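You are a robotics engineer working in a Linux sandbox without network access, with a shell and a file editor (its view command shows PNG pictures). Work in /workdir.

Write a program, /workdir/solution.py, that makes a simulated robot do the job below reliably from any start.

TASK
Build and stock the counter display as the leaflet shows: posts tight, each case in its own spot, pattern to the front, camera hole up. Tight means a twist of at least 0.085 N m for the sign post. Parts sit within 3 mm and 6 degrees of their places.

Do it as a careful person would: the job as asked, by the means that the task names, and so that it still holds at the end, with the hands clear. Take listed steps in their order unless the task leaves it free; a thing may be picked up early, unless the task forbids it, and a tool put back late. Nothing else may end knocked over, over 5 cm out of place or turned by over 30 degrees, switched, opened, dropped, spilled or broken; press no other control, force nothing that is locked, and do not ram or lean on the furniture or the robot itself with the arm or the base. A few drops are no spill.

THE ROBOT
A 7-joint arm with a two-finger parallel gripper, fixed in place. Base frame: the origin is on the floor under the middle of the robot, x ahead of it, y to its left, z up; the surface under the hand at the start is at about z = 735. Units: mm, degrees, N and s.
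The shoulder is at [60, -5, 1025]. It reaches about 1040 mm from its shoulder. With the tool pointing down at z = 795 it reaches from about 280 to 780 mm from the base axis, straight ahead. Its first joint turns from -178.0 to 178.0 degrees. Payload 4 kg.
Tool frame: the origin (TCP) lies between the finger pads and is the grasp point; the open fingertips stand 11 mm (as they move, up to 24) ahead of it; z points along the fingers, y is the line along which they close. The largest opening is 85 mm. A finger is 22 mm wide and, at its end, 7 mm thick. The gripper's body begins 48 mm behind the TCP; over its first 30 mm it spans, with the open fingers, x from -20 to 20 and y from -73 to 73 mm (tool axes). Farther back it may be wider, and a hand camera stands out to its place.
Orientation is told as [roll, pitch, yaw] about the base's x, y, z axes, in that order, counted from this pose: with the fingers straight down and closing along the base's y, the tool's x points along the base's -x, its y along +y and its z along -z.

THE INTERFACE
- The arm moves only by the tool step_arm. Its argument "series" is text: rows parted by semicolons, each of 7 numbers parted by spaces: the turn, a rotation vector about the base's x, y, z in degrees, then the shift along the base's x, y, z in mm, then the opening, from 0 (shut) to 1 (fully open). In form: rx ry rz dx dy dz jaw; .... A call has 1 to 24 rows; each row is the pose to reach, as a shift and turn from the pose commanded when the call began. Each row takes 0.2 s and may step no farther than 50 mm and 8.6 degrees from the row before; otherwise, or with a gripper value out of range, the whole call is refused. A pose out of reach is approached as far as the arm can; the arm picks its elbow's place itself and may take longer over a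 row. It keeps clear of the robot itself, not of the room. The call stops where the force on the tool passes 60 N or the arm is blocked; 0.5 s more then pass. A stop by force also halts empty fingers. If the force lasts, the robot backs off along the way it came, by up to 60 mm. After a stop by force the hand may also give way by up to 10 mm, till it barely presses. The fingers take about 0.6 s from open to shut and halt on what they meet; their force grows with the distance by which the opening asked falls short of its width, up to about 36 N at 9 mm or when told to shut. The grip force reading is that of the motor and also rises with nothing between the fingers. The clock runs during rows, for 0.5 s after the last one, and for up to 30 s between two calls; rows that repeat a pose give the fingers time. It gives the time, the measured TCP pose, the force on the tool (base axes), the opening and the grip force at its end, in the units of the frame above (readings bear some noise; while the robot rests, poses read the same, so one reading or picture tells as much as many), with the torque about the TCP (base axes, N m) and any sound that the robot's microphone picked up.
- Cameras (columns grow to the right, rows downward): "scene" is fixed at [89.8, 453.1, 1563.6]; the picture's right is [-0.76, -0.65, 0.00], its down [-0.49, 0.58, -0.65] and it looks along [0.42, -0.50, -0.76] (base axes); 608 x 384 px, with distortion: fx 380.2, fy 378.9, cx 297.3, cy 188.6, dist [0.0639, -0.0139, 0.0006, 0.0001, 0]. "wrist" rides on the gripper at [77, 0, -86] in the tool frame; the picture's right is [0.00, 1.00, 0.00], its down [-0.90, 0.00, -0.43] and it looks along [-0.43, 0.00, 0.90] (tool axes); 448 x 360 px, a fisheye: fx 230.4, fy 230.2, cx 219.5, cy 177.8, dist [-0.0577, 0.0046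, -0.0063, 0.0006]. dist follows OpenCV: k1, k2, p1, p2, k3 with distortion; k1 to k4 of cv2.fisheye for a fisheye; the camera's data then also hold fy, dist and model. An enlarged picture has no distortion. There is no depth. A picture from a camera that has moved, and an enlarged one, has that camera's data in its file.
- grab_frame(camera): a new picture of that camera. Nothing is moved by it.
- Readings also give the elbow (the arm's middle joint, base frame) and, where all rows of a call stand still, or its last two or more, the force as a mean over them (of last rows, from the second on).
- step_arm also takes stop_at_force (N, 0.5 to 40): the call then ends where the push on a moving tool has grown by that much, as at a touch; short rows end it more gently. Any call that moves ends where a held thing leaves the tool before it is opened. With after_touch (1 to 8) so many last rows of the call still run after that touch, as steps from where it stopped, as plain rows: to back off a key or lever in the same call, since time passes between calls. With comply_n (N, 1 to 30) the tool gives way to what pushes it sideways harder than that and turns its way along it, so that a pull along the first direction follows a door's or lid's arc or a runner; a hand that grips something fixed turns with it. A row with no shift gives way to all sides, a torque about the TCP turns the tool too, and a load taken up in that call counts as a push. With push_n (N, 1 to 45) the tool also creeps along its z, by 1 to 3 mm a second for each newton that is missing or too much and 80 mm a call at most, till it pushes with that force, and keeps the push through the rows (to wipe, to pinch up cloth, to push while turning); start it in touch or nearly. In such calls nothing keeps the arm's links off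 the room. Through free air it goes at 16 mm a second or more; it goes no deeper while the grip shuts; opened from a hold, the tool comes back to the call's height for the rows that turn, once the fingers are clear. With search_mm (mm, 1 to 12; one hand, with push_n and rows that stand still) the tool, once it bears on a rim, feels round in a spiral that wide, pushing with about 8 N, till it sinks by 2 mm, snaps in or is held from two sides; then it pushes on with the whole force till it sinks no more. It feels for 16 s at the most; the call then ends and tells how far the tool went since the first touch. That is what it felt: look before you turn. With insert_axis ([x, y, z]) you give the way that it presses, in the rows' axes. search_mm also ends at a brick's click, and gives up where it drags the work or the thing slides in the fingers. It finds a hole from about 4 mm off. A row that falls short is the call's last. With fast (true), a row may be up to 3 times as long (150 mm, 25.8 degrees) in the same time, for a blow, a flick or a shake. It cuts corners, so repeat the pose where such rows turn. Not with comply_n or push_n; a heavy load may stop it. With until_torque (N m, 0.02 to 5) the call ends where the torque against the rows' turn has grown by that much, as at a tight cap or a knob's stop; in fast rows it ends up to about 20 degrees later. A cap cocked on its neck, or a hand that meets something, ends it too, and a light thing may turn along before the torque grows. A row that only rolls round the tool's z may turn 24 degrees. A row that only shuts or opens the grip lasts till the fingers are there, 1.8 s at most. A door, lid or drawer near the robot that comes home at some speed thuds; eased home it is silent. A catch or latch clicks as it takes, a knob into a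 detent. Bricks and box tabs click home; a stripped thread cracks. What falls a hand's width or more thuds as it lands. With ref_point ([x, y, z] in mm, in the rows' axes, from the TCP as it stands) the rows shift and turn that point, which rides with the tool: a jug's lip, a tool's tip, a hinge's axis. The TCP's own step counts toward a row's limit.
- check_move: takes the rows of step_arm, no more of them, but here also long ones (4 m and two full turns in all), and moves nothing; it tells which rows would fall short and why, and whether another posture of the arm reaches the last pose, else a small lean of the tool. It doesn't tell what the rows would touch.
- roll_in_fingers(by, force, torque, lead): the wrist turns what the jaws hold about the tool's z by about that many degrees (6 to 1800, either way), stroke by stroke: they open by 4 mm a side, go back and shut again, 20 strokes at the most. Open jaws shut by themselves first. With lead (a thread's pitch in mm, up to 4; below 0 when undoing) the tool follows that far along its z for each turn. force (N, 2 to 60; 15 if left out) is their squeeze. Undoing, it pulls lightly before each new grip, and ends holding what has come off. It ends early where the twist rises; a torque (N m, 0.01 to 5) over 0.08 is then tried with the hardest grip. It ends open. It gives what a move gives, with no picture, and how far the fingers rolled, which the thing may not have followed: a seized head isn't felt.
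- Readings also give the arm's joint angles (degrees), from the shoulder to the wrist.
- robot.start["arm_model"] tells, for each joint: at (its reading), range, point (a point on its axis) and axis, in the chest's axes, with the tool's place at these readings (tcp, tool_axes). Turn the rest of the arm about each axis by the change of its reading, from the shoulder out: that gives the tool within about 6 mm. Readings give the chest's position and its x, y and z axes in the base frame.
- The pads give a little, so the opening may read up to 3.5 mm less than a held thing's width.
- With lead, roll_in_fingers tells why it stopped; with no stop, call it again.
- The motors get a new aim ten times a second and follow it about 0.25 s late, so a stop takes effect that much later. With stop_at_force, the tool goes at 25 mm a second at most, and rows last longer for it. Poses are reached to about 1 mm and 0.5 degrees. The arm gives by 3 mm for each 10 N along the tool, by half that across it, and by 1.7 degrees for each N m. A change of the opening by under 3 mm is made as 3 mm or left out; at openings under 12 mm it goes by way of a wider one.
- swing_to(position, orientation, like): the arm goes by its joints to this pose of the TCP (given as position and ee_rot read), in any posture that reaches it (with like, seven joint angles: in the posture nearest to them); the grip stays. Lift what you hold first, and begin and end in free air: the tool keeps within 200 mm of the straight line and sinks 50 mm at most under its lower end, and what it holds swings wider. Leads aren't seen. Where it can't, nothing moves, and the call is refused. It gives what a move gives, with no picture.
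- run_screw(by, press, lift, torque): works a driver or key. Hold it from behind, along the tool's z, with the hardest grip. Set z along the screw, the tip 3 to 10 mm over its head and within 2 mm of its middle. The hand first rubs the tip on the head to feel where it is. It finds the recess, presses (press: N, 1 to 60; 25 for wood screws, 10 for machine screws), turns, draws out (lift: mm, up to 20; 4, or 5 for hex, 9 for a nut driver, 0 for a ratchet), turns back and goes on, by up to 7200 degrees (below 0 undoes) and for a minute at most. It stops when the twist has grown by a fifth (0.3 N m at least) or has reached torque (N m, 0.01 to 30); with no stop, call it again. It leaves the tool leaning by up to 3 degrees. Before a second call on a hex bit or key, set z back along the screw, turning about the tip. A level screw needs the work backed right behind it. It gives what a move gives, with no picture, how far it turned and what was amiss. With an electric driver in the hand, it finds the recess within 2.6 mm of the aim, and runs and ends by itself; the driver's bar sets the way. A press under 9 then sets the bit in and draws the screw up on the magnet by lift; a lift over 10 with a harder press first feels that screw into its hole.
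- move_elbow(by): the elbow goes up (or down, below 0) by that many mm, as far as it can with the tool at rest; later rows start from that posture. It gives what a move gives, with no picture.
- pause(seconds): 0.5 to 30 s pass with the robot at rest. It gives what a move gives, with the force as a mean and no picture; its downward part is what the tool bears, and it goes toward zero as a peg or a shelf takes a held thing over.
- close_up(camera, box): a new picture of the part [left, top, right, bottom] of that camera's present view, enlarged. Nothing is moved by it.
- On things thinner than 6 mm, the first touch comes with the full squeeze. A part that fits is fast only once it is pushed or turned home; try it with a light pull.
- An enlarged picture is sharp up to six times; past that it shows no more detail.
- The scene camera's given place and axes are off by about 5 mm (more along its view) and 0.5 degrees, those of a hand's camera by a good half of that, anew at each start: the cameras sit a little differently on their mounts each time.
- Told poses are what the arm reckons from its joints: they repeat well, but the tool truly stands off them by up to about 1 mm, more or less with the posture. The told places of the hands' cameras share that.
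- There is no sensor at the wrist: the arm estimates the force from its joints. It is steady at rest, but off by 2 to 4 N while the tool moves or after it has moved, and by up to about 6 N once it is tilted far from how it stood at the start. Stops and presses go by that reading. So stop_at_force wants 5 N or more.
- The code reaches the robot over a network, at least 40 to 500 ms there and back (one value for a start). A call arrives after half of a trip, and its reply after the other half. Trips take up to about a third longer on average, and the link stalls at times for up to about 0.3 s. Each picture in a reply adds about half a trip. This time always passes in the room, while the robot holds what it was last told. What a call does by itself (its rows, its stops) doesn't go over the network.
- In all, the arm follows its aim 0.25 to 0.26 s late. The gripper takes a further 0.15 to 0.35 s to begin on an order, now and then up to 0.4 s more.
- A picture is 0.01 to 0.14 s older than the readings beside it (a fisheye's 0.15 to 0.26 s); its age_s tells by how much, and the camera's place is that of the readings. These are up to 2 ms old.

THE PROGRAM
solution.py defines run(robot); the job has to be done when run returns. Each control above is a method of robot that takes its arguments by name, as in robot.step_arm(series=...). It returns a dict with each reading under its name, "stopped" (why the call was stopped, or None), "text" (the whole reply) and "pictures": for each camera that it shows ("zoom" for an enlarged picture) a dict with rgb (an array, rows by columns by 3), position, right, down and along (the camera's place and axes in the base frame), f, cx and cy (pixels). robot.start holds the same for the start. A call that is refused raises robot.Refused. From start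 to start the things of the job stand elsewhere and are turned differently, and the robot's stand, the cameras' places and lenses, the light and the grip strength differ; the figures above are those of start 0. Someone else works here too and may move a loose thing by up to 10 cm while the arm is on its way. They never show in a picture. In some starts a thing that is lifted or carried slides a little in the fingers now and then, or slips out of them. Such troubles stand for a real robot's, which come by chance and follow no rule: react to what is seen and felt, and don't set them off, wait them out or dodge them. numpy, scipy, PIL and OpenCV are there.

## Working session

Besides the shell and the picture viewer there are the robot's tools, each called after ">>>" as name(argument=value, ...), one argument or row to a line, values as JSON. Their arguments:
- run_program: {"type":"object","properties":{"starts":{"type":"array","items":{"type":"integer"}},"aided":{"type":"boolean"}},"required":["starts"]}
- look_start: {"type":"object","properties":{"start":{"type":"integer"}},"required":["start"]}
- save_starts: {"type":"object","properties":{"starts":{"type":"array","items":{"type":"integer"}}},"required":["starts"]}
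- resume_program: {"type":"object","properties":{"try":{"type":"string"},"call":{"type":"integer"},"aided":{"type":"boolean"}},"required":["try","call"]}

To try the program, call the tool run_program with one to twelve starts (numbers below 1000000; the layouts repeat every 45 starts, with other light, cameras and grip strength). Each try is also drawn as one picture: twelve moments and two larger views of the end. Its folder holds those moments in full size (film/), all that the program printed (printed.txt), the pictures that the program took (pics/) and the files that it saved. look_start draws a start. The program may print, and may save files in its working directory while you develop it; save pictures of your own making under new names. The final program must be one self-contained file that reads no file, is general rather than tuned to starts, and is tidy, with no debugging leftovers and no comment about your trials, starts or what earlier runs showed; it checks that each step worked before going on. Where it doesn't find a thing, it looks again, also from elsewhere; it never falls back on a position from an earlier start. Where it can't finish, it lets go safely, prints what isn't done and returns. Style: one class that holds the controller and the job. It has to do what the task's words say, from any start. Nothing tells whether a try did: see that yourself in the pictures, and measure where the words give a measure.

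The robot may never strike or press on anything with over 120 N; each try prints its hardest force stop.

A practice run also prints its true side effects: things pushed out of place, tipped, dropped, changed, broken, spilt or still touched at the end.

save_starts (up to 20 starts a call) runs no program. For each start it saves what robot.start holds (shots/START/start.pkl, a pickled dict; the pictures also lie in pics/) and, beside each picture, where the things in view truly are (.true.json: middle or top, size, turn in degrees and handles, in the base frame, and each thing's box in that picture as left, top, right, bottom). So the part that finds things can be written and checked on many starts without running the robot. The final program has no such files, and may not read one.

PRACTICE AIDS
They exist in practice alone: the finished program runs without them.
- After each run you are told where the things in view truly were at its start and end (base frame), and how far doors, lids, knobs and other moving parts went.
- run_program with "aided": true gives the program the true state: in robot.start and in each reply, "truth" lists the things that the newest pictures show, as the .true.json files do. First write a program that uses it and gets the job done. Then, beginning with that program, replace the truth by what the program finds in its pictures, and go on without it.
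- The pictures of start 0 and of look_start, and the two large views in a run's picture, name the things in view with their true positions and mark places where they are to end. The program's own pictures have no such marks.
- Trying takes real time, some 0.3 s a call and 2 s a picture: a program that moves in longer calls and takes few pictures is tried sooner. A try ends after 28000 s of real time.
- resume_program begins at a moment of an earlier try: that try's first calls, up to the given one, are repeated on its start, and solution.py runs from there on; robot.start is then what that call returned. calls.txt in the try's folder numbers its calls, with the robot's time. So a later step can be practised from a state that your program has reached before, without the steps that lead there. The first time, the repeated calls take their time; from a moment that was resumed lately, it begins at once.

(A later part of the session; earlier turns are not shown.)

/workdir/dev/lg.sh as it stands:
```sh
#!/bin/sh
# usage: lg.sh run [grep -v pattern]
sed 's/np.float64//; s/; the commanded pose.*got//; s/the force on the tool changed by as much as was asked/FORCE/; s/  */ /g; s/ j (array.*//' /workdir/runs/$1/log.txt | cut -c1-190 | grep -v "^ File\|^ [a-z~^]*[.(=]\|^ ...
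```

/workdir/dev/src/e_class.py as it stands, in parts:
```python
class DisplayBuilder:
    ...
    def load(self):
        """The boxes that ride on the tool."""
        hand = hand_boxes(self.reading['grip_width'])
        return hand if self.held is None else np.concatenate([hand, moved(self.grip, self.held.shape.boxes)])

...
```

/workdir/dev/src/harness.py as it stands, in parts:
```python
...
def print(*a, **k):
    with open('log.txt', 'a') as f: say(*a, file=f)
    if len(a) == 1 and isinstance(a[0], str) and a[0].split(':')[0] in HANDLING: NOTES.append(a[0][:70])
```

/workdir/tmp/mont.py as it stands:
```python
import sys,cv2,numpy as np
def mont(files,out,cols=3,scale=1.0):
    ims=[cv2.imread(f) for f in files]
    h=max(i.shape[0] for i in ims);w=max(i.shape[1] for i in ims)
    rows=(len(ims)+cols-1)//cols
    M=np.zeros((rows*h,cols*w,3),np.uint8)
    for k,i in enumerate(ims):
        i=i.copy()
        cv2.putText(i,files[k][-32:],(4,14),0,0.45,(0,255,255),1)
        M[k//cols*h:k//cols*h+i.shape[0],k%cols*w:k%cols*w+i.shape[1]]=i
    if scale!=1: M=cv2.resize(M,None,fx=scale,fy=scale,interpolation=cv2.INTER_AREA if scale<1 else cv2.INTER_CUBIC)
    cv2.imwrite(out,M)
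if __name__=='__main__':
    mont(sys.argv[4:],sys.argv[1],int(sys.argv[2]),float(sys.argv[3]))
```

View /workdir/runs/026_start1/film.png

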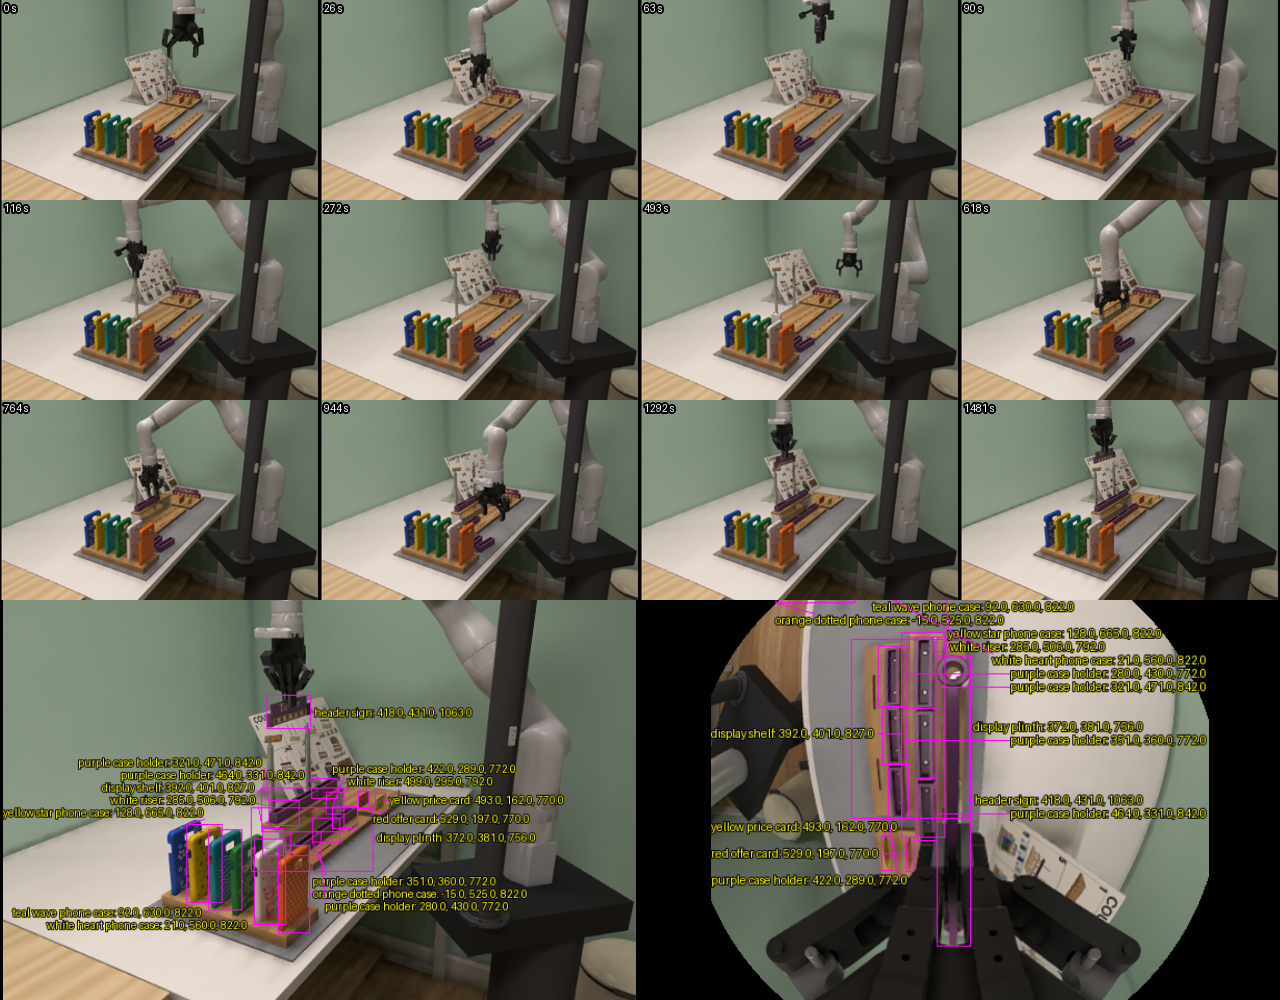

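```bash
cd /workdir; for s in 1 2 3 4; do echo "--- $s"; dev/lg.sh 026_start$s | grep -B3 "inspected post" | cut -c1-170;  dev/lg.sh 026_start$s | grep  "inspected sign"; done; python tmp/mont.py tmp/a.png 3 0.6 runs/026_start1/ov/462_224_sign0.jpg runs/026_start1/ov/462_225_plinth0.jpg runs/026_start1/ov/462_225_plinth1.jpg
```

```text
--- 1
 [59] fit#95 plinth+ 0.89 d=[-0.29 3.07 -1.05 0.02 0. 0.28] -> [372.75 380.18 757.29 0.02 -0. -44.96]
 [60] fit#96 post 0.85 d=[-1.16 -1.41 0.26 0.02 -0.02 -0.02] -> [360.95 490.31 757.57 0.03 -0.03 -44.97]
 [60] fit#97 post 0.88 d=[-0.75 -1.13 0.18 0.15 -0.2 -0. ] -> [361.44 490.21 757.49 0.07 -0.25 -44.96]
 inspected post [-0.75 -1.13 0.18 0.15 -0.2 -0. ] on plinth [-85.75 69.87 0.18 0.15 -0.2 -0. ]
--
 [89] fit#102 plinth+ 0.86 d=[ 1.02 1.68 -0.63 0.01 -0.01 0.21] -> [373.03 380.47 757.71 0. -0.01 -44.72]
 [90] fit#103 post 0.74 d=[-1.73 -0.76 0.17 0. -0.02 -0.01] -> [481.62 371.79 757.9 0. -0.03 -44.72]
 [90] fit#104 post 0.85 d=[-0.56 -0.19 0.31 0.15 -0.3 0. ] -> [482.86 371.37 758.04 0.03 -0.35 -44.72]
 inspected post [-0.56 -0.19 0.31 0.15 -0.3 0. ] on plinth [84.44 70.81 0.31 0.15 -0.3 0. ]
--- 2
 [56] roll_in_fingers stopped: the twist at the wrist rose to the torque asked for [429.2, 487.4, 982.5] [0.6, 0.0, 1.0]
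 [60] fit#98 plinth+ 0.88 d=[-1.33 1.52 -0.23 0.01 0.01 0.05] -> [438.7 377.32 757.89 0.01 0. -44.86]
 [61] fit#99 post 0.96 d=[ 0.92 -1.23 0.23 0.02 0.01 -0. ] -> [428.31 486.08 758.14 0.03 0.01 -44.86]
 inspected post [ 0.92 -1.23 0.23 0.02 0.01 -0. ] on plinth [-84.08 69.77 0.23 0.02 0.01 -0. ]
--
 [85] roll_in_fingers stopped: the twist at the wrist rose to the torque asked for [549.2, 366.7, 981.9] [1.1, -0.2, -0.7]
 [89] fit#104 plinth+ 0.87 d=[-0.15 1.4 -0.16 0.01 0.01 -0.16] -> [439.68 377.55 757.96 0.01 0.01 -44.99]
 [90] fit#105 post 0.93 d=[ 0.13 -1.58 0.24 0.02 0. 0.01] -> [548.97 366.46 758.18 0.03 0. -44.98]
 inspected post [ 0.13 -1.58 0.24 0.02 0. 0.01] on plinth [85.13 69.42 0.24 0.02 0. 0.01]
 inspected sign [ 0.44 1.02 -0. -0. 0. -0.04] on plinth [ 0.99 70.54 235. -0. 0. -0.18]
--- 3
 [59] fit#103 plinth+ 0.84 d=[ 0.6 0.12 -0.44 0.01 -0.01 -0.06] -> [ 483.07 -170.58 757.57 -0. -0.02 -90.33]
 [60] fit#104 post 0.82 d=[-1.67 0.32 0.15 0. -0.01 -0.02] -> [554.88 -84.31 757.71 -0.01 -0.03 -90.35]
 [60] fit#105 post 0.84 d=[-1.65 0.52 0.56 0.09 0.02 -0. ] -> [555.09 -84.34 758.13 0.09 -0.07 -90.33]
 inspected post [-1.67 0.32 0.15 0. -0.01 -0.02] on plinth [-86.67 71.32 0.15 0. -0.01 -0.02]
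--
 [91] fit#110 plinth+ 0.91 d=[ 0.72 1.4 -0.27 0.02 -0.01 -0.02] -> [ 484.48 -170.08 757.74 0.01 -0.03 -90.3 ]
 [92] fit#111 post 0.82 d=[-0.95 -0.62 0.13 0.01 -0.02 -0.02] -> [ 554.41 -254.5 757.91 0.01 -0.04 -90.33]
 [92] fit#112 post 0.83 d=[-0.35 0.13 0.19 0.18 -0.17 -0. ] -> [ 555.15 -255.11 757.98 0.02 -0.3 -90.3 ]
 inspected post [-0.95 -0.62 0.13 0.01 -0.02 -0.02] on plinth [84.05 70.38 0.13 0.01 -0.02 -0.02]
 inspected sign [ 1.05 0.38 0.12 -0. 0. -0.01] on plinth [ -0.31 71.2 235.12 -0. 0. -0.36]
--- 4
 [57] fit#123 plinth+ 0.85 d=[ 0.15 1.29 -0.26 0. 0. 0.1 ] -> [445.35 316.91 757.92 0. -0. -32.71]
 [58] fit#124 post 0.76 d=[-1.8 -0.46 0.24 0.01 -0.02 0.01] -> [410.43 423.16 758.16 0. -0.03 -32.7 ]
 [58] fit#125 post 0.91 d=[-1.14 -0.95 -0.06 -0.09 -0.33 -0. ] -> [410.72 422.4 757.86 -0.18 -0.3 -32.71]
 inspected post [-1.14 -0.95 -0.06 -0.09 -0.33 -0. ] on plinth [-86.14 70.05 -0.06 -0.09 -0.33 -0. ]
--
 [86] fit#130 plinth+ 0.82 d=[ 1.28 1.04 -0.27 -0. -0. -0.06] -> [445.12 317.44 757.9 -0.01 -0. -32.61]
 [87] fit#131 post 0.74 d=[-1.86 -0.13 0.24 0. -0.02 0.01] -> [553.35 332.33 758.14 -0.01 -0.03 -32.6 ]
 [87] fit#132 post 0.83 d=[-0.75 -0.21 0.33 -0.03 -0.31 0. ] -> [554.24 331.66 758.23 -0.12 -0.3 -32.61]
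 inspected post [-0.75 -0.21 0.33 -0.03 -0.31 0. ] on plinth [84.25 70.79 0.33 -0.03 -0.31 0. ]
```

View /workdir/tmp/a.png

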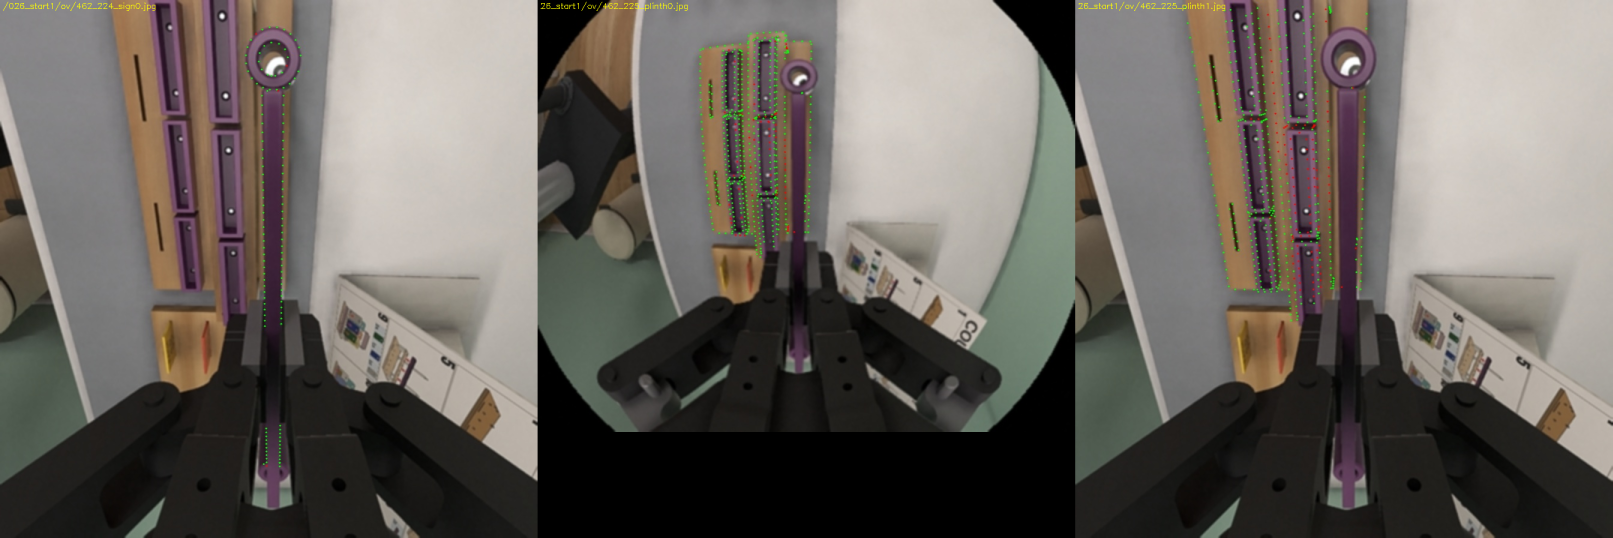

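```bash
cd /workdir; dev/lg.sh 026_start3 | sed -n '/=== step 12/,/=== step 13/p' | cut -c1-150 | grep -v "NOTE\|step_arm stopped" | head -48; ls runs/026_start3/ov | sed -n '/^4[23]/p'
```

```text
=== step 12 case teal
 [418] fit#197 rack+ 0.73 d=[ 0.55 -0.03 1.71 0. 0. 0.68] -> [436.6 205.11 762.53 0.23 -0.72 -89.78]
 [419] fit#198 case 0.95 d=[ 0.48 3.02 0.29 1.05 0.01 -0.59] -> [464.78 204.66 748.13 1.07 -1.53 -90.37]
 take case teal hold [-33. 0. 151.5 0. -0. 0. ] cost 2.0 tool [460.62 238.44 899.39 -0.3 -1.66 -90.37]
 sank, left -0.4 F [1.9, 0.6, -0.1]
 taken width 11.7 force [0.7, -2.0, -1.4] [14.4, 29.3, -25.3, 93.5, 15.6, 59.3, 45.2]
 [431] fit#199 case 0.87 d=[ 0.22 0.19 0.53 -0.76 0.01 -1.02] -> [513.57 -69.57 866.43 0.52 -0.67 -89.38]
 [431] fit#200 plinth+ 0.88 d=[-0.11 0.36 0.56 0.01 0.01 0.09] -> [ 483.28 -169.35 758.57 0.02 -0. -90. ]
 [431] fit#201 holder 0.89 d=[ 0.15 -0.13 0. 0. 0. -0.46] -> [511.94 -69.51 829.34 0.02 -0.01 -90.79]
 lined up case end [0. 0. 1. 0. 0. 0.] grip [-32.24 -0.01 151.93 -0.76 -0. -1.02] [-19.5, 22.8, -21.7, 84.8, 8.7, 74.0, 86.5]
 sank, left 17.9 F [-0.5, -0.9, 1.1]
 [439] fit#202 case 0.87 d=[ 0.7 -0.05 -0.88 -0.01 0.02 0.03] -> [511.04 -69.05 867.93 0.08 -0.03 -90.42]
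 [439] fit#203 plinth+ 0.88 d=[ 0.31 -0.13 0.97 0. 0. 0.1 ] -> [ 483.15 -169.66 758.97 0. -0. -89.9 ]
 [439] fit#204 holder 0.94 d=[ 0.12 -0.03 0. 0. 0. -0.06] -> [511.61 -69.88 829.73 0. -0. -90.74]
 lined up case end [0. 0. 1. 0. 0. 0.] grip [-31.54 0.02 151.05 -0.77 -0.02 -0.98] [-19.3, 23.2, -21.4, 84.0, 8.5, 75.1, 85.7]
 sank, left 18.3 F [0.6, 0.2, 3.0]
 [446] fit#205 case 0.78 d=[-0.12 -0.01 -0.25 0.08 -0.01 0.09] -> [510.13 -70.7 867.1 -0.46 0.19 -90.5 ]
 [446] fit#206 case 0.76 d=[ 0.73 0.04 -0.76 0.11 -0.37 0.2 ] -> [510.07 -70.7 867.8 -0.76 -0.06 -90.61]
 [446] fit#207 case 0.79 d=[ 1.33 0.07 -0.86 0.11 -0.63 0.23] -> [510.06 -70.72 868.06 -0.98 -0.25 -90.63]
 [446] fit#208 plinth+ 0.88 d=[-0.18 0.3 1.06 -0.01 0. 0.07] -> [ 483.46 -169.48 759.06 -0. 0.01 -89.83]
 [446] fit#209 holder 0.90 d=[ 0.11 -0.15 0. 0. 0. -0.35] -> [511.66 -69.78 829.82 -0. 0. -91.03]
 lined up case end [0. 0. 1. 0. 0. 0.] grip [-31.66 0.01 150.8 -0.69 -0.01 -0.9 ] [-19.0, 23.6, -21.3, 83.7, 8.8, 75.4, 85.6]
 sank, left 18.3 F [1.6, -0.3, 1.4]
 [454] fit#210 case 0.86 d=[-0.15 0.15 0.18 -0.3 -0.01 -0.31] -> [511.57 -70.12 867.06 0.32 -0.15 -90.69]
 [454] fit#211 plinth+ 0.90 d=[-0.06 -0.16 0.91 0. 0.01 -0.11] -> [ 483.3 -169.42 758.92 0.01 0. -89.94]
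 [454] fit#212 holder 0.92 d=[0.07 0.06 0. 0. 0. 0.22] -> [511.75 -69.86 829.69 0.01 0. -90.92]
 lined up case end [0. 0. 1. 0. 0. 0.] grip [-31.81 -0.06 150.98 -1. 0. -1.21] [-19.3, 23.2, -21.2, 84.2, 8.4, 74.9, 85.4]
 sank, left 18.4 F [2.0, 1.6, -1.0]
 [462] fit#213 case 0.89 d=[ 0.2 0.08 -0.03 0.09 -0. -0.05] -> [511.36 -69.38 866.84 0.17 -0.15 -90.64]
 [462] fit#214 plinth+ 0.90 d=[0.21 0.08 0.75 0.01 0. 0.02] -> [ 483.38 -169.63 758.76 0.01 -0. -89.92]
 [462] fit#215 holder 0.90 d=[-0.09 -0.03 -0. 0. -0. -0.25] -> [511.76 -69.96 829.52 0. -0.01 -91.15]
 lined up case end [0. 0. 1. 0. 0. 0.] grip [-31.62 -0.17 150.96 -0.91 0. -1.26] [-19.2, 23.3, -21.2, 84.2, 8.4, 74.9, 85.3]
 sank, left 18.6 F [-1.9, 0.9, -0.6]
 [470] fit#216 case 0.86 d=[-0.28 0.02 0.12 -0.08 -0. -0.07] -> [511.76 -70.16 866.11 0.16 -0.14 -91.08]
 [470] fit#217 plinth+ 0.90 d=[-0.29 0.14 0.9 0.01 0.01 -0.01] -> [ 483.52 -169.34 758.91 0.01 -0. -89.93]
 [470] fit#218 holder 0.91 d=[ 0.06 -0.01 -0. 0. 0. 0.09] -> [511.9 -69.74 829.68 0.01 -0. -91.07]
 lined up case end [0. 0. 1. 0. 0. 0.] grip [-31.89 -0.16 151.08 -0.99 0. -1.32] [-19.1, 23.4, -21.0, 84.0, 8.4, 74.9, 85.0]
 sank, left 18.1 F [1.8, -1.4, 2.4]
case: the part did not go in
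 [480] fit#219 case 0.83 d=[-0.05 0.11 -0.06 0.3 -0.01 0.26] -> [509.82 -69.12 866.91 -0.23 0.41 -91.34]
 [480] fit#220 case 0.75 d=[ 0.52 0.15 -0.43 0.28 -0.24 0.32] -> [509.89 -69.12 867.42 -0.4 0.22 -91.39]
 [480] fit#221 case 0.85 d=[ 0.17 0.2 0.09 0.62 -1.6 0.49] -> [508.88 -72.68 867.7 -1.77 -0.54 -91.53]
 [480] fit#222 plinth+ 0.88 d=[ 0.5 -0.14 0.77 0.01 0.01 0.03] -> [ 483.38 -169.84 758.78 0.01 -0. -89.9 ]
 [480] fit#223 holder 0.95 d=[ 0.01 0.01 0. 0. -0. -0.1 ] -> [511.72 -70.23 829.54 0.01 -0. -91.15]
 lined up case end [0. 0. 1. 0. 0. 0.] grip [-31.94 -0.34 151.03 -0.69 0.01 -1.06] [-18.9, 23.6, -21.0, 83.7, 8.3, 75.4, 84.9]
 sank, left 18.3 F [1.8, -0.2, -0.4]
 [488] fit#224 case 0.90 d=[-0.06 -0.22 0.17 -0.44 -0.01 -0.33] -> [511.7 -69.5 866.24 0.73 0.03 -90.52]
 [488] fit#225 plinth+ 0.90 d=[-0.1 -0.09 0.66 0. 0. -0.01] -> [ 483.28 -169.74 758.67 0.01 -0. -89.91]
431_199_case0.jpg
431_200_plinth0.jpg
431_200_plinth1.jpg
431_201_holder0.jpg
431_201_holder1.jpg
439_202_case0.jpg
439_203_plinth0.jpg
439_203_plinth1.jpg
439_204_holder0.jpg
439_204_holder1.jpg
```

```bash
cd /workdir; python tmp/mont.py tmp/a.png 2 0.9 runs/026_start3/ov/431_199_case0.jpg runs/026_start3/ov/431_201_holder1.jpg runs/026_start3/ov/419_198_case0.jpg runs/026_start3/ov/418_197_rack0.jpg
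```

```text
(no output)
```

View /workdir/tmp/a.png

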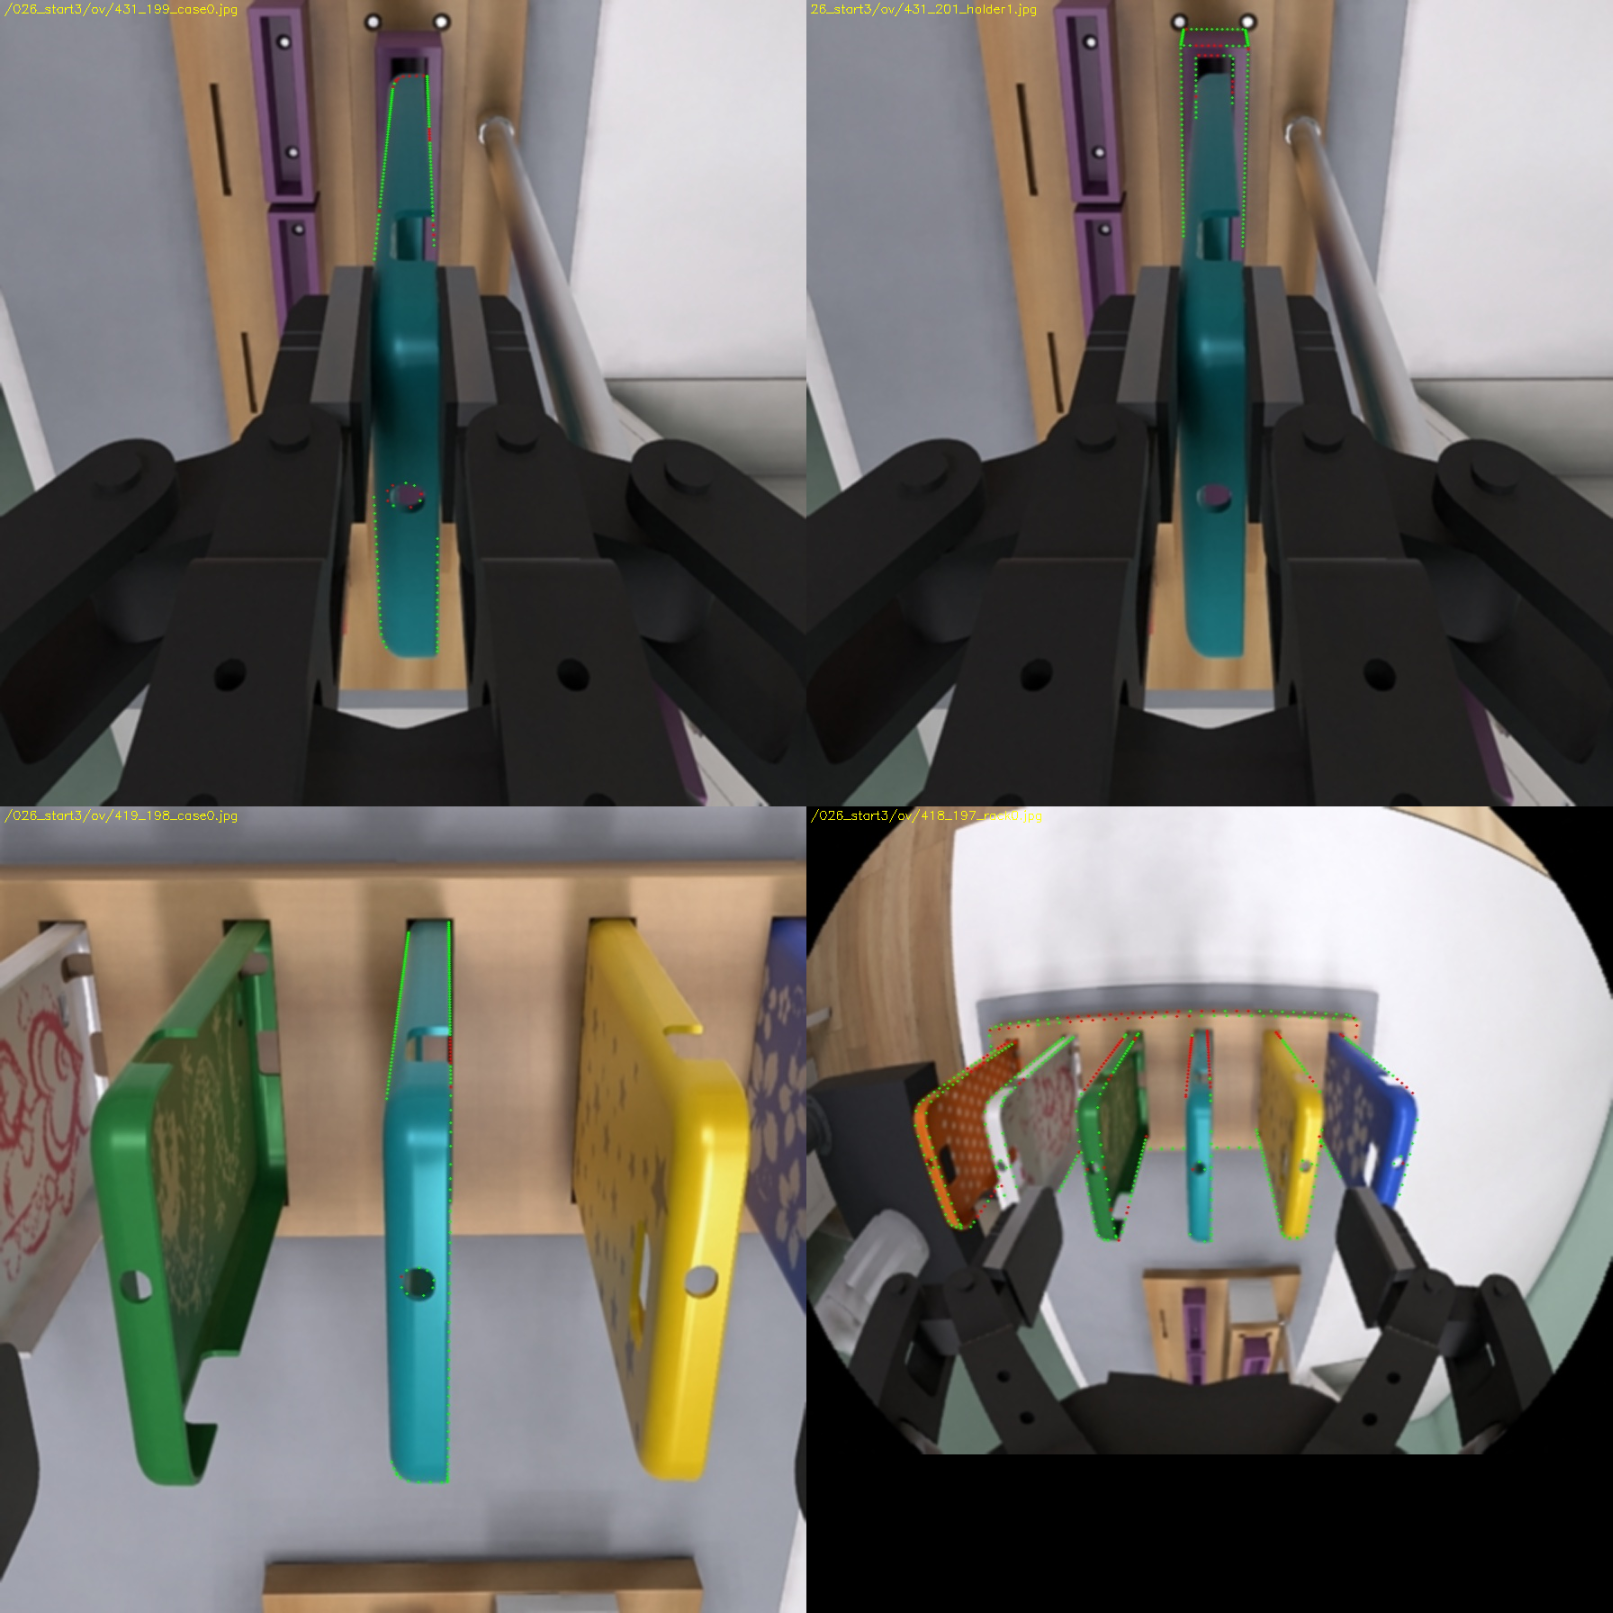

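```bash
cd /workdir; dev/lg.sh 026_start3 | sed -n '/=== step 12/,/=== step 14/p' | cut -c1-150 | grep -v "NOTE\|step_arm stopped\|plinth+" | tail -62 | head -50; sed -n '428,436p' runs/026_start3/moves.txt
```

```text
 [561] fit#258 holder 0.89 d=[-0.02 0.01 0. 0. 0. 0.02] -> [511.33 -69.79 829.76 0.01 -0. -91.76]
 lined up case end [0. 0. 1. 0. 0. 0.] grip [-30.64 0.02 149.56 -1.41 -0.96 -1.27] [-18.5, 23.4, -20.3, 83.8, 8.1, 75.3, 84.0]
 sank, left 19.4 F [-0.8, 1.5, 0.3]
 [568] fit#259 case 0.74 d=[-0.82 0.2 -0.3 0.94 -0.01 0.12] -> [508.09 -70.86 867.32 -0.91 0.45 -92.07]
 [568] fit#260 case 0.90 d=[-1.66 0.28 1.7 0.79 -2.74 0.19] -> [508.08 -78.21 866.99 -3.03 -1.75 -92.06]
 [568] fit#262 holder 0.91 d=[-0.03 0.04 0. 0. -0. 0.08] -> [511.64 -70. 829.78 0.02 -0.01 -91.7 ]
 [571] fit#263 case 0.91 d=[-0.26 -0.13 0.12 -0.23 -0.01 -0.15] -> [511.11 -70.13 866.9 0.37 -0.17 -91.64]
 [571] fit#265 holder 0.91 d=[ 0.04 0.13 0. 0. 0. -0.05] -> [511.6 -70.15 829.66 0. 0. -91.66]
 lined up case end [0. 0. 1. 0. 0. 0.] grip [-31.86 -0.21 151.43 -0.8 1.78 -1.26] [-20.4, 23.0, -20.9, 84.3, 6.3, 74.5, 86.4]
 sank, left 18.9 F [1.4, 0.5, 2.4]
case: the part did not go in
 [581] fit#266 case 0.77 d=[ 1.13 -0.17 -0.08 -0.18 0.02 0.13] -> [510.86 -69.81 867.87 -0.03 -0.2 -91.76]
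 [581] fit#267 case 0.84 d=[ 1.23 -0.16 -0.82 -0.2 0.84 0.14] -> [511.02 -67.75 868.15 0.65 0.41 -91.78]
 [581] fit#268 case 0.82 d=[ 1.87 -0.1 -1.31 -0.16 0.63 0.23] -> [510.94 -67.65 868.77 0.44 0.28 -91.87]
 [581] fit#270 holder 0.95 d=[ 0.12 -0.15 -0. 0. 0. 0.12] -> [511.33 -70.1 829.63 0.02 -0.01 -91.57]
 lined up case end [0. 0. 1. 0. 0. 0.] grip [-30.83 -0.04 150.6 -1.01 0.94 -1.11] [-20.0, 23.4, -20.7, 83.7, 6.7, 75.2, 86.1]
 sank, left 18.8 F [2.3, -0.6, 2.8]
 [589] fit#271 case 0.76 d=[-0.19 -0.01 -0.61 0.25 -0.01 0.11] -> [509.67 -69.58 867.52 -0.2 0.15 -91.38]
 [589] fit#272 case 0.91 d=[-0.95 0.09 0.19 0.75 -0.76 0.33] -> [508.34 -72.08 867.14 -1.19 -0.01 -91.58]
 [589] fit#274 holder 0.94 d=[ 0.03 0.09 -0. 0. 0. -0.02] -> [511.38 -70.13 829.67 0. -0. -91.55]
 lined up case end [0. 0. 1. 0. 0. 0.] grip [-31.6 -0.3 150.81 -0.25 1.69 -0.8 ] [-19.5, 23.4, -20.6, 84.0, 7.3, 75.1, 86.0]
 sank, left 1.7 F [0.7, -0.5, 3.5]
 let go at [-98.94 28.42 80.66 -0.23 0.02 -1.73] F [0.7, -0.5, 3.5]
 [598] fit#276 case 0.87 d=[-0.16 1.86 -0.05 0.4 -0. 0.47] -> [512.92 -69.58 836.91 0.28 -0.31 -91.23]
 inspected case [-0.16 1.86 -0.05 0.4 -0. 0.47] on plinth [-99.54 30.13 77.95 0.4 -0.01 -1.21]
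=== step 13 case orange
 [601] fit#277 rack+ 0.78 d=[-0.88 0.23 -0.96 0. 0.01 -0.64] -> [436.83 205.99 761.57 0.25 -0.71 -90.42]
 [602] fit#278 case 0.93 d=[2.48 2.93 0.74 0.97 0.04 0.03] -> [314.9 204.33 746.01 1.04 -1.45 -90.38]
 take case orange hold [-33. 0. 151.5 0. -0. 0. ] cost 13.4 tool [310.94 238.03 897.31 -0.26 -1.58 -90.39]
 sank, left -0.0 F [2.1, -0.2, 2.1]
 taken width 11.7 force [0.8, -0.4, 1.0] [18.0, 16.3, -32.9, 114.9, 13.3, 51.2, 31.4]
 [619] fit#279 case 0.94 d=[ 0.66 0.2 -0.93 0.11 0.01 -0.62] -> [ 510.79 -168.34 868.06 4.7 -4.85 -89.77]
 [619] fit#281 holder 0.89 d=[ 0.13 0.42 0. -0. 0. 0.1 ] -> [ 511.38 -169.13 829.18 -0. -0.02 -90.31]
 lined up case end [0. 0.65 5.6 6. 0. 0. ] grip [-32.61 -0.23 150.77 0.11 -0.17 -0.62] [-19.9, 17.4, -1.6, 91.4, -1.4, 65.3, 108.4]
 sank, left 10.1 F [0.7, 0.4, 3.7]
 [628] fit#282 case 0.96 d=[ 0.65 0.47 -0.78 -0.33 0.01 -0.26] -> [ 510.81 -169.41 868.02 4.38 -5.22 -90.19]
 [628] fit#284 holder 0.87 d=[ 0.11 0.1 0. -0. 0. 0.42] -> [ 511.82 -169.12 829.27 -0. -0.02 -89.8 ]
 lined up case end [ 0.01 0.65 5.6 6. -0.06 0. ] grip [-31.97 -0.63 150. -0.22 -0.17 -0.88] [-19.5, 17.5, -1.6, 91.4, -0.7, 65.3, 107.1]
 sank, left 0.0 F [1.3, -0.8, -0.3]
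 let go at [-0.35 29.13 83.63 5.9 -0.08 0.28] F [1.3, -0.8, -0.3]
 [639] fit#286 case 0.94 d=[ 0.7 0.58 0.13 3.54 0. -0.21] -> [ 511.59 -169.28 837.55 2.78 -2.77 -89.94]
 inspected case [ 0.7 0.58 0.13 3.54 0. -0.21] on plinth [ 0.44 28.93 78.13 3.54 0.01 0.08]
 [650] fit#288 case 0.82 d=[ 0.93 -1.83 -0.19 -0.43 0. -0.21] -> [ 509.58 -169.85 836.72 0.52 -0.53 -89.86]
 [650] fit#289 case 0.85 d=[ 0.92 -2. -0.5 -0.46 0.01 -0.26] -> [ 509.41 -169.84 836.4 0.51 -0.5 -89.9 ]
 inspected case [ 0.93 -2.62 -0.22 0.57 0. -0.21] on plinth [ 0.69 25.73 77.78 0.57 0.01 0.08]
case: the part does not sit right
 [660] fit#290 case 0.84 d=[ 0.02 1.59 0.83 0.53 0. -0.12] -> [ 511.16 -169.87 837.56 0.94 -0.94 -89.98]
 take case orange hold [-33. 0. 151.5 0. -0. 0. ] cost 870.4 tool [ 507.99 -136.87 989.03 -0. -1.2 -89.98]
 sank, left 19.2 F [1.6, 1.9, 0.9]
case: the fingers met something
428 step_arm 1082.3 [511.6, -37.1, 1068.2] [-0.2, 0.4, -90.5] [1.2, 1.0, 1.5] 11.7 [-19.7, 21.5, -22.1, 77.3, 7.6, 82.9, 87.5] 0.306 1.869 -0.331 50.827 -274.955 113.640 0.000 19
429 step_arm 1083.9 [511.2, -37.1, 1018.3] [0.0, -0.1, -90.4] [2.1, 2.5, 0.3] 11.7 [-19.5, 22.8, -21.7, 84.8, 8.7, 74.0, 86.5] -0.403 -0.126 0.073 -0.173 0.045 -50.160 0.000 5
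430 close_up None None None None None None  1
431 grab_frame None None None None None None  1
432 step_arm 1086.0 [511.3, -37.1, 1016.9] [-0.7, 0.0, -92.0] [1.8, -0.3, -1.7] 11.7 [-19.2, 23.3, -21.3, 84.3, 8.5, 74.7, 85.1] 0.105 0.745 -1.411 0.131 -0.184 -1.274 0.000 3
433 step_arm 1088.2 [511.6, -37.1, 1008.8] [-0.7, 0.0, -91.9] [0.8, 1.4, 1.3] 11.7 [-19.1, 23.7, -21.3, 85.2, 8.7, 73.4, 85.0] 0.000 0.000 0.000 0.012 -0.205 -7.870 0.000 8
434 step_arm 1090.4 [511.4, -37.5, 1009.3] [-0.7, 0.0, -91.9] [1.5, 0.0, -0.8] 11.7 [-19.2, 23.7, -21.3, 85.2, 8.7, 73.5, 85.1] 0.000 0.000 0.000 -0.344 -0.205 0.230 0.000 8
435 step_arm 1092.1 [511.5, -37.2, 1007.4] [-0.7, -0.1, -92.0] [-0.5, -0.9, 1.1] 11.7 [-19.0, 23.7, -21.2, 85.5, 8.9, 73.1, 84.8] 0.000 0.000 0.000 0.860 0.184 -19.770 0.000 18
436 step_arm 1093.5 [510.7, -37.7, 1009.8] [-0.7, 0.0, -91.9] [0.7, -0.1, 0.3] 11.7 [-19.3, 23.5, -21.3, 85.3, 8.6, 73.5, 85.1] 0.092 0.044 0.189 -0.169 -0.084 3.126 0.000 4
```

View /workdir/runs/026_start3/film.png

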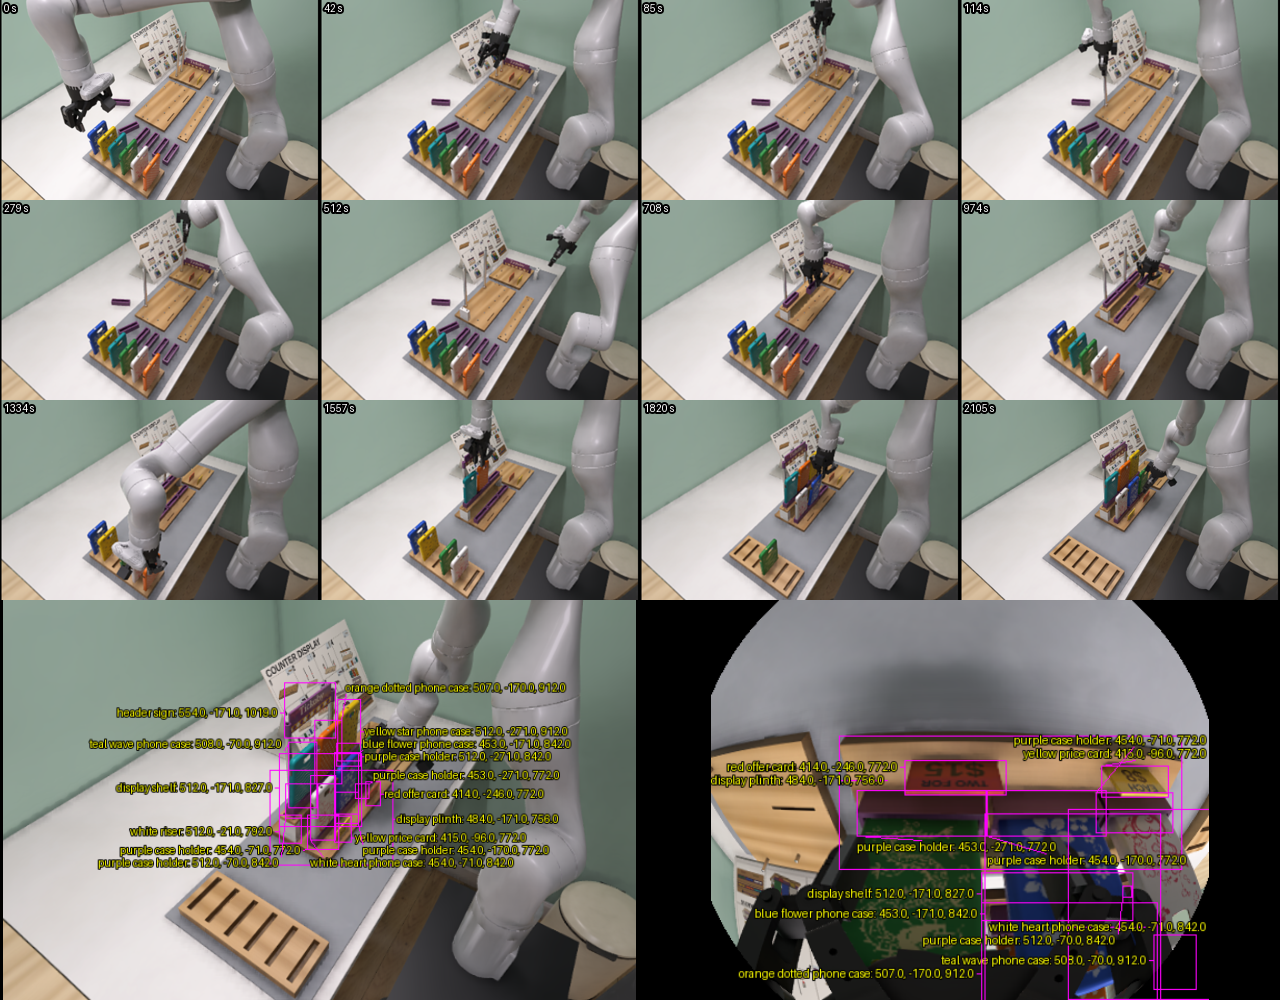

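```bash
cd /workdir; ls shots | head -30 | tr '\n' ' '; f=$(ls shots/3/pics/*wrist*.true.json); python - <<E
import json
d=json.load(open("$f"))
print(type(d), (d if isinstance(d,list) else list(d.items()))[:4])
E
ls runs | tr '\n' ' '; grep -l truth runs/*/printed.txt | head
```

```text
0 1 10 11 12 13 14 15 16 17 18 19 2 3 4 5 6 7 8 9 <class 'dict'> [('time_s', 0.0), ('things', [{'name': 'display plinth', 'centre': [483.0, -170.0, 756.0], 'size': [320.0, 170.0, 30.0], 'yaw': -90.0, 'tilt': 0, 'foot_top_z': [741.0, 771.0], 'box': [-7, 79, 102, 173]}, {'name': 'white riser', 'centre': [320.0, -399.0, 774.0], 'size': [18.0, 46.0, 67.0], 'yaw': -5.0, 'tilt': 0, 'foot_top_z': [741.0, 808.0], 'box': [-11, 83, -2, 96]}, {'name': 'white riser', 'centre': [362.0, -522.0, 774.0], 'size': [18.0, 46.0, 67.0], 'yaw': 4.0, 'tilt': 0, 'foot_top_z': [741.0, 808.0]}, {'name': 'display shelf', 'centre': [315.0, -177.0, 749.0], 'size': [320.0, 46.0, 17.0], 'yaw': -89.0, 'tilt': 0, 'foot_top_z': [741.0, 758.0], 'box': [-7, 31, 87, 97]}, {'name': 'header sign', 'centre': [491.0, -525.0, 782.0], 'size': [185.0, 15.0, 50.0], 'yaw': 0.0, 'tilt': 0, 'foot_top_z': [757.0, 807.0], 'box': [-21, 143, -13, 175]}, {'name': 'yellow price card', 'centre': [417.0, -410.0, 770.0], 'size': [60.0, 3.0, 46.0], 'yaw': -90.0, 'tilt': 0, 'foot_top_z': [747.0, 793.0], 'box': [-18, 121, -7, 128]}, {'name': 'red offer card', 'centre': [467.0, -410.0, 770.0], 'size': [60.0, 3.0, 46.0], 'yaw': -90.0, 'tilt': 0, 'foot_top_z': [747.0, 793.0], 'box': [-19, 138, -5, 146]}, {'name': 'purple case holder', 'centre': [314.0, 71.0, 754.0], 'size': [95.0, 24.0, 26.0], 'yaw': -90.0, 'tilt': 0, 'foot_top_z': [741.0, 767.0], 'box': [85, 21, 146, 50]}, {'name': 'teal wave phone case', 'centre': [463.0, 205.0, 822.0], 'size': [86.0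, 149.0, 12.0], 'yaw': -90.0, 'tilt': 92, 'foot_top_z': [747.0, 896.0], 'box': [140, 107, 218, 134]}, {'name': 'purple case holder', 'centre': [364.0, 70.0, 754.0], 'size': [95.0, 24.0, 26.0], 'yaw': -90.0, 'tilt': 0, 'foot_top_z': [741.0, 767.0], 'box': [85, 47, 145, 74]}, {'name': 'orange dotted phone case', 'centre': [313.0, 206.0, 822.0], 'size': [86.0, 149.0, 12.0], 'yaw': -90.0, 'tilt': 92, 'foot_top_z': [747.0, 896.0], 'box': [131, -11, 219, 34]}, {'name': 'purple case holder', 'centre': [414.0, 70.0, 754.0], 'size': [95.0, 24.0, 26.0], 'yaw': -90.0, 'tilt': 0, 'foot_top_z': [741.0, 767.0], 'box': [88, 77, 144, 99]}, {'name': 'yellow star phone case', 'centre': [513.0, 204.0, 822.0], 'size': [86.0, 149.0, 12.0], 'yaw': -90.0, 'tilt': 92, 'foot_top_z': [747.0, 896.0], 'box': [145, 137, 218, 175]}, {'name': 'purple case holder', 'centre': [464.0, 70.0, 754.0], 'size': [95.0, 24.0, 26.0], 'yaw': -90.0, 'tilt': 0, 'foot_top_z': [741.0, 767.0], 'box': [91, 104, 146, 126]}, {'name': 'white heart phone case', 'centre': [363.0, 205.0, 822.0], 'size': [86.0, 149.0, 12.0], 'yaw': -90.0, 'tilt': 92, 'foot_top_z': [747.0, 896.0], 'box': [135, 28, 218, 60]}, {'name': 'purple case holder', 'centre': [687.0, -45.0, 748.0], 'size': [95.0, 24.0, 26.0], 'yaw': -151.0, 'tilt': 0, 'foot_top_z': [735.0, 761.0], 'box': [75, 194, 109, 235]}])]
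002_start1 003_start9 004_start9 005_start0 006_start1 007_start0 008_start11 008_start15 008_start4 009_start14 009_start17 009_start4 009_start7 009_start9 010_start0 010_start14 010_start9 011_start0 012_start0 013_start0 014_start0 015_start0 016_start0 017_start0 018_start0 019_start0 020_start0 021_start14 022_start14 023_start1 023_start14 024_start1 025_start1 025_start2 025_start3 025_start4 026_start1 026_start2 026_start3 026_start4 runs/003_start9/printed.txt
```

```bash
cd /workdir; for r in 023_start14 025_start1 025_start2 025_start3 025_start4 026_start2 026_start3; do echo "-- $r"; dev/lg.sh $r | awk '/=== step/{c=($4=="case"); if(c)printf "\n%s %s: ",$3,$5} c&&/lined up/{s=$0; sub(/.*end \[ */,"",s); split(s,a," "); sub(/.*grip \[ */,"",s); sub(/\].*/,"",s); split(s,g," "); l=sprintf("(c%.0f r%.1f y%.1f)",a[4],g[4],g[6])} c&&/sank, left/&&l{printf "%s%.0f ",l,$3; l=""}'; echo; done 2>/dev/null | cut -c1-330
```

```text
-- 023_start14

12 teal: (c0 r-0.8 y0.1)3 (c0 r-1.4 y0.1)3 (c0 r-1.9 y0.1)2 
13 orange: (c5 r-1.5 y0.0)1 
14 yellow: (c0 r-0.4 y-179.8)20 (c0 r-1.0 y-179.9)2 
15 white: (c5 r-1.2 y-179.8)1 
16 blue: (c5 r-0.4 y-179.6)15 (c5 r-0.7 y-179.6)1 
17 green: (c5 r-1.1 y-179.8)1 
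-- 025_start1

12 teal: (c0 r0.0 y-0.9)0 
13 orange: (c6 r0.1 y-0.8)-1 
14 yellow: (c0 r0.1 y180.0)17 (c0 r-0.1 y-179.6)0 
15 white: (c6 r0.0 y180.0)17 (c6 r-0.2 y-179.8)17 (c6 r-0.5 y-179.5)18 (c6 r-0.7 y-179.3)4 (c6 r-0.7 y-179.4)2 
16 blue: (c6 r0.2 y-179.9)16 (c6 r-0.0 y-179.7)16 (c6 r-0.3 y-179.5)16 (c6 r-0.7 y-179.1)-0 
17 green: 
-- 025_start2

-- 025_start3

12 teal: (c0 r0.1 y-0.5)0 
13 orange: (c6 r0.1 y-0.6)10 (c6 r-0.0 y-0.8)10 (c6 r-0.1 y-0.9)10 (c6 r-0.0 y-0.9)10 (c6 r-0.1 y-0.7)10 (c6 r-0.2 y-0.9)9 (c6 r-0.2 y-1.1)9 (c6 r-0.2 y-1.1)10 (c6 r-0.1 y-1.0)9 (c6 r-0.1 y-1.0)13 (c6 r-0.1 y-1.1)11 (c6 r-0.2 y-1.1)11 (c6 r-0.1 y-1.1)9 (c6 r-0.2 y-1.1)10 (c6 r-0.0 y-1.1)10 (c6 r-0.1 y-1.0)13 (c6 r-0.1 y-1.1)11 (
-- 025_start4

12 teal: (c0 r-0.3 y-0.5)1 
13 orange: (c6 r-0.1 y-0.6)1 
14 yellow: (c0 r-0.2 y-179.8)1 
15 white: (c6 r-0.0 y-179.7)18 (c6 r-0.2 y-179.4)16 (c6 r-0.2 y-179.1)18 (c6 r-0.4 y-179.0)2 
16 blue: 
-- 026_start2

12 teal: (c0 r-0.2 y-0.9)19 (c0 r-0.5 y-1.2)18 (c0 r-1.2 y-1.6)18 (c0 r-1.0 y-1.4)18 (c0 r-1.1 y-1.6)17 (c0 r-0.3 y-1.1)12 (c0 r-0.5 y-1.1)1 
13 orange: (c6 r-0.0 y-0.7)0 
14 yellow: (c0 r-0.2 y-179.2)16 (c0 r0.1 y-179.3)0 
15 white: (c6 r-0.1 y-0.8)2 
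16 blue: (c6 r0.1 y-179.4)16 (c6 r0.0 y-179.3)15 (c6 r-0.2 y-179.0)19 (c6 r-0.6 y-178.9)13 (c6 r-1.1 y-178.6)13 (c6 r-1.0 y-178.6)13 (c6 r-1.0 y-178.6)14 (c6 r-1.2 y-178.4)13 (c6 r-1.4 y-178.4)13 (c6 r-1.6 y-178.0)17 (c6 r-1.5 y-178.1)17 (c6 r-1.2 y-178.5)0 (c6 r-0.7 y-0.8)3 (c6 r-0.9 y-1.1)3 (c6 r-1.5 y-1.5)1 (c6 r-0.2 y-179.7)
-- 026_start3

12 teal: (c0 r-0.8 y-1.0)18 (c0 r-0.8 y-1.0)18 (c0 r-0.7 y-0.9)18 (c0 r-1.0 y-1.2)18 (c0 r-0.9 y-1.3)19 (c0 r-1.0 y-1.3)18 (c0 r-0.7 y-1.1)18 (c0 r-1.1 y-1.4)18 (c0 r-0.4 y-1.0)18 (c0 r-1.1 y-1.2)18 (c0 r-0.4 y-0.9)18 (c0 r-1.1 y-1.4)18 (c0 r-1.4 y-1.4)18 (c0 r-1.3 y-1.4)18 (c0 r-0.9 y-1.5)18 (c0 r-1.3 y-1.5)18 (c0 r-1.4 y-1.3)1
13 orange: (c6 r0.1 y-0.6)10 (c6 r-0.2 y-0.9)0 
14 yellow: (c0 r0.2 y-179.9)-0 
15 white: (c6 r0.1 y-0.6)2 
16 blue: (c6 r0.3 y180.0)17 (c6 r-0.1 y-179.3)4 (c6 r-0.4 y-179.1)4 (c6 r-1.2 y-178.6)19 (c6 r-1.6 y-178.4)18 (c6 r-1.6 y-178.5)14 (c6 r-1.5 y-178.3)14 (c6 r-1.5 y-178.5)0 
17 green: (c6 r0.3 y-179.6)15 (c6 r0.1 y-179.5)2 
```

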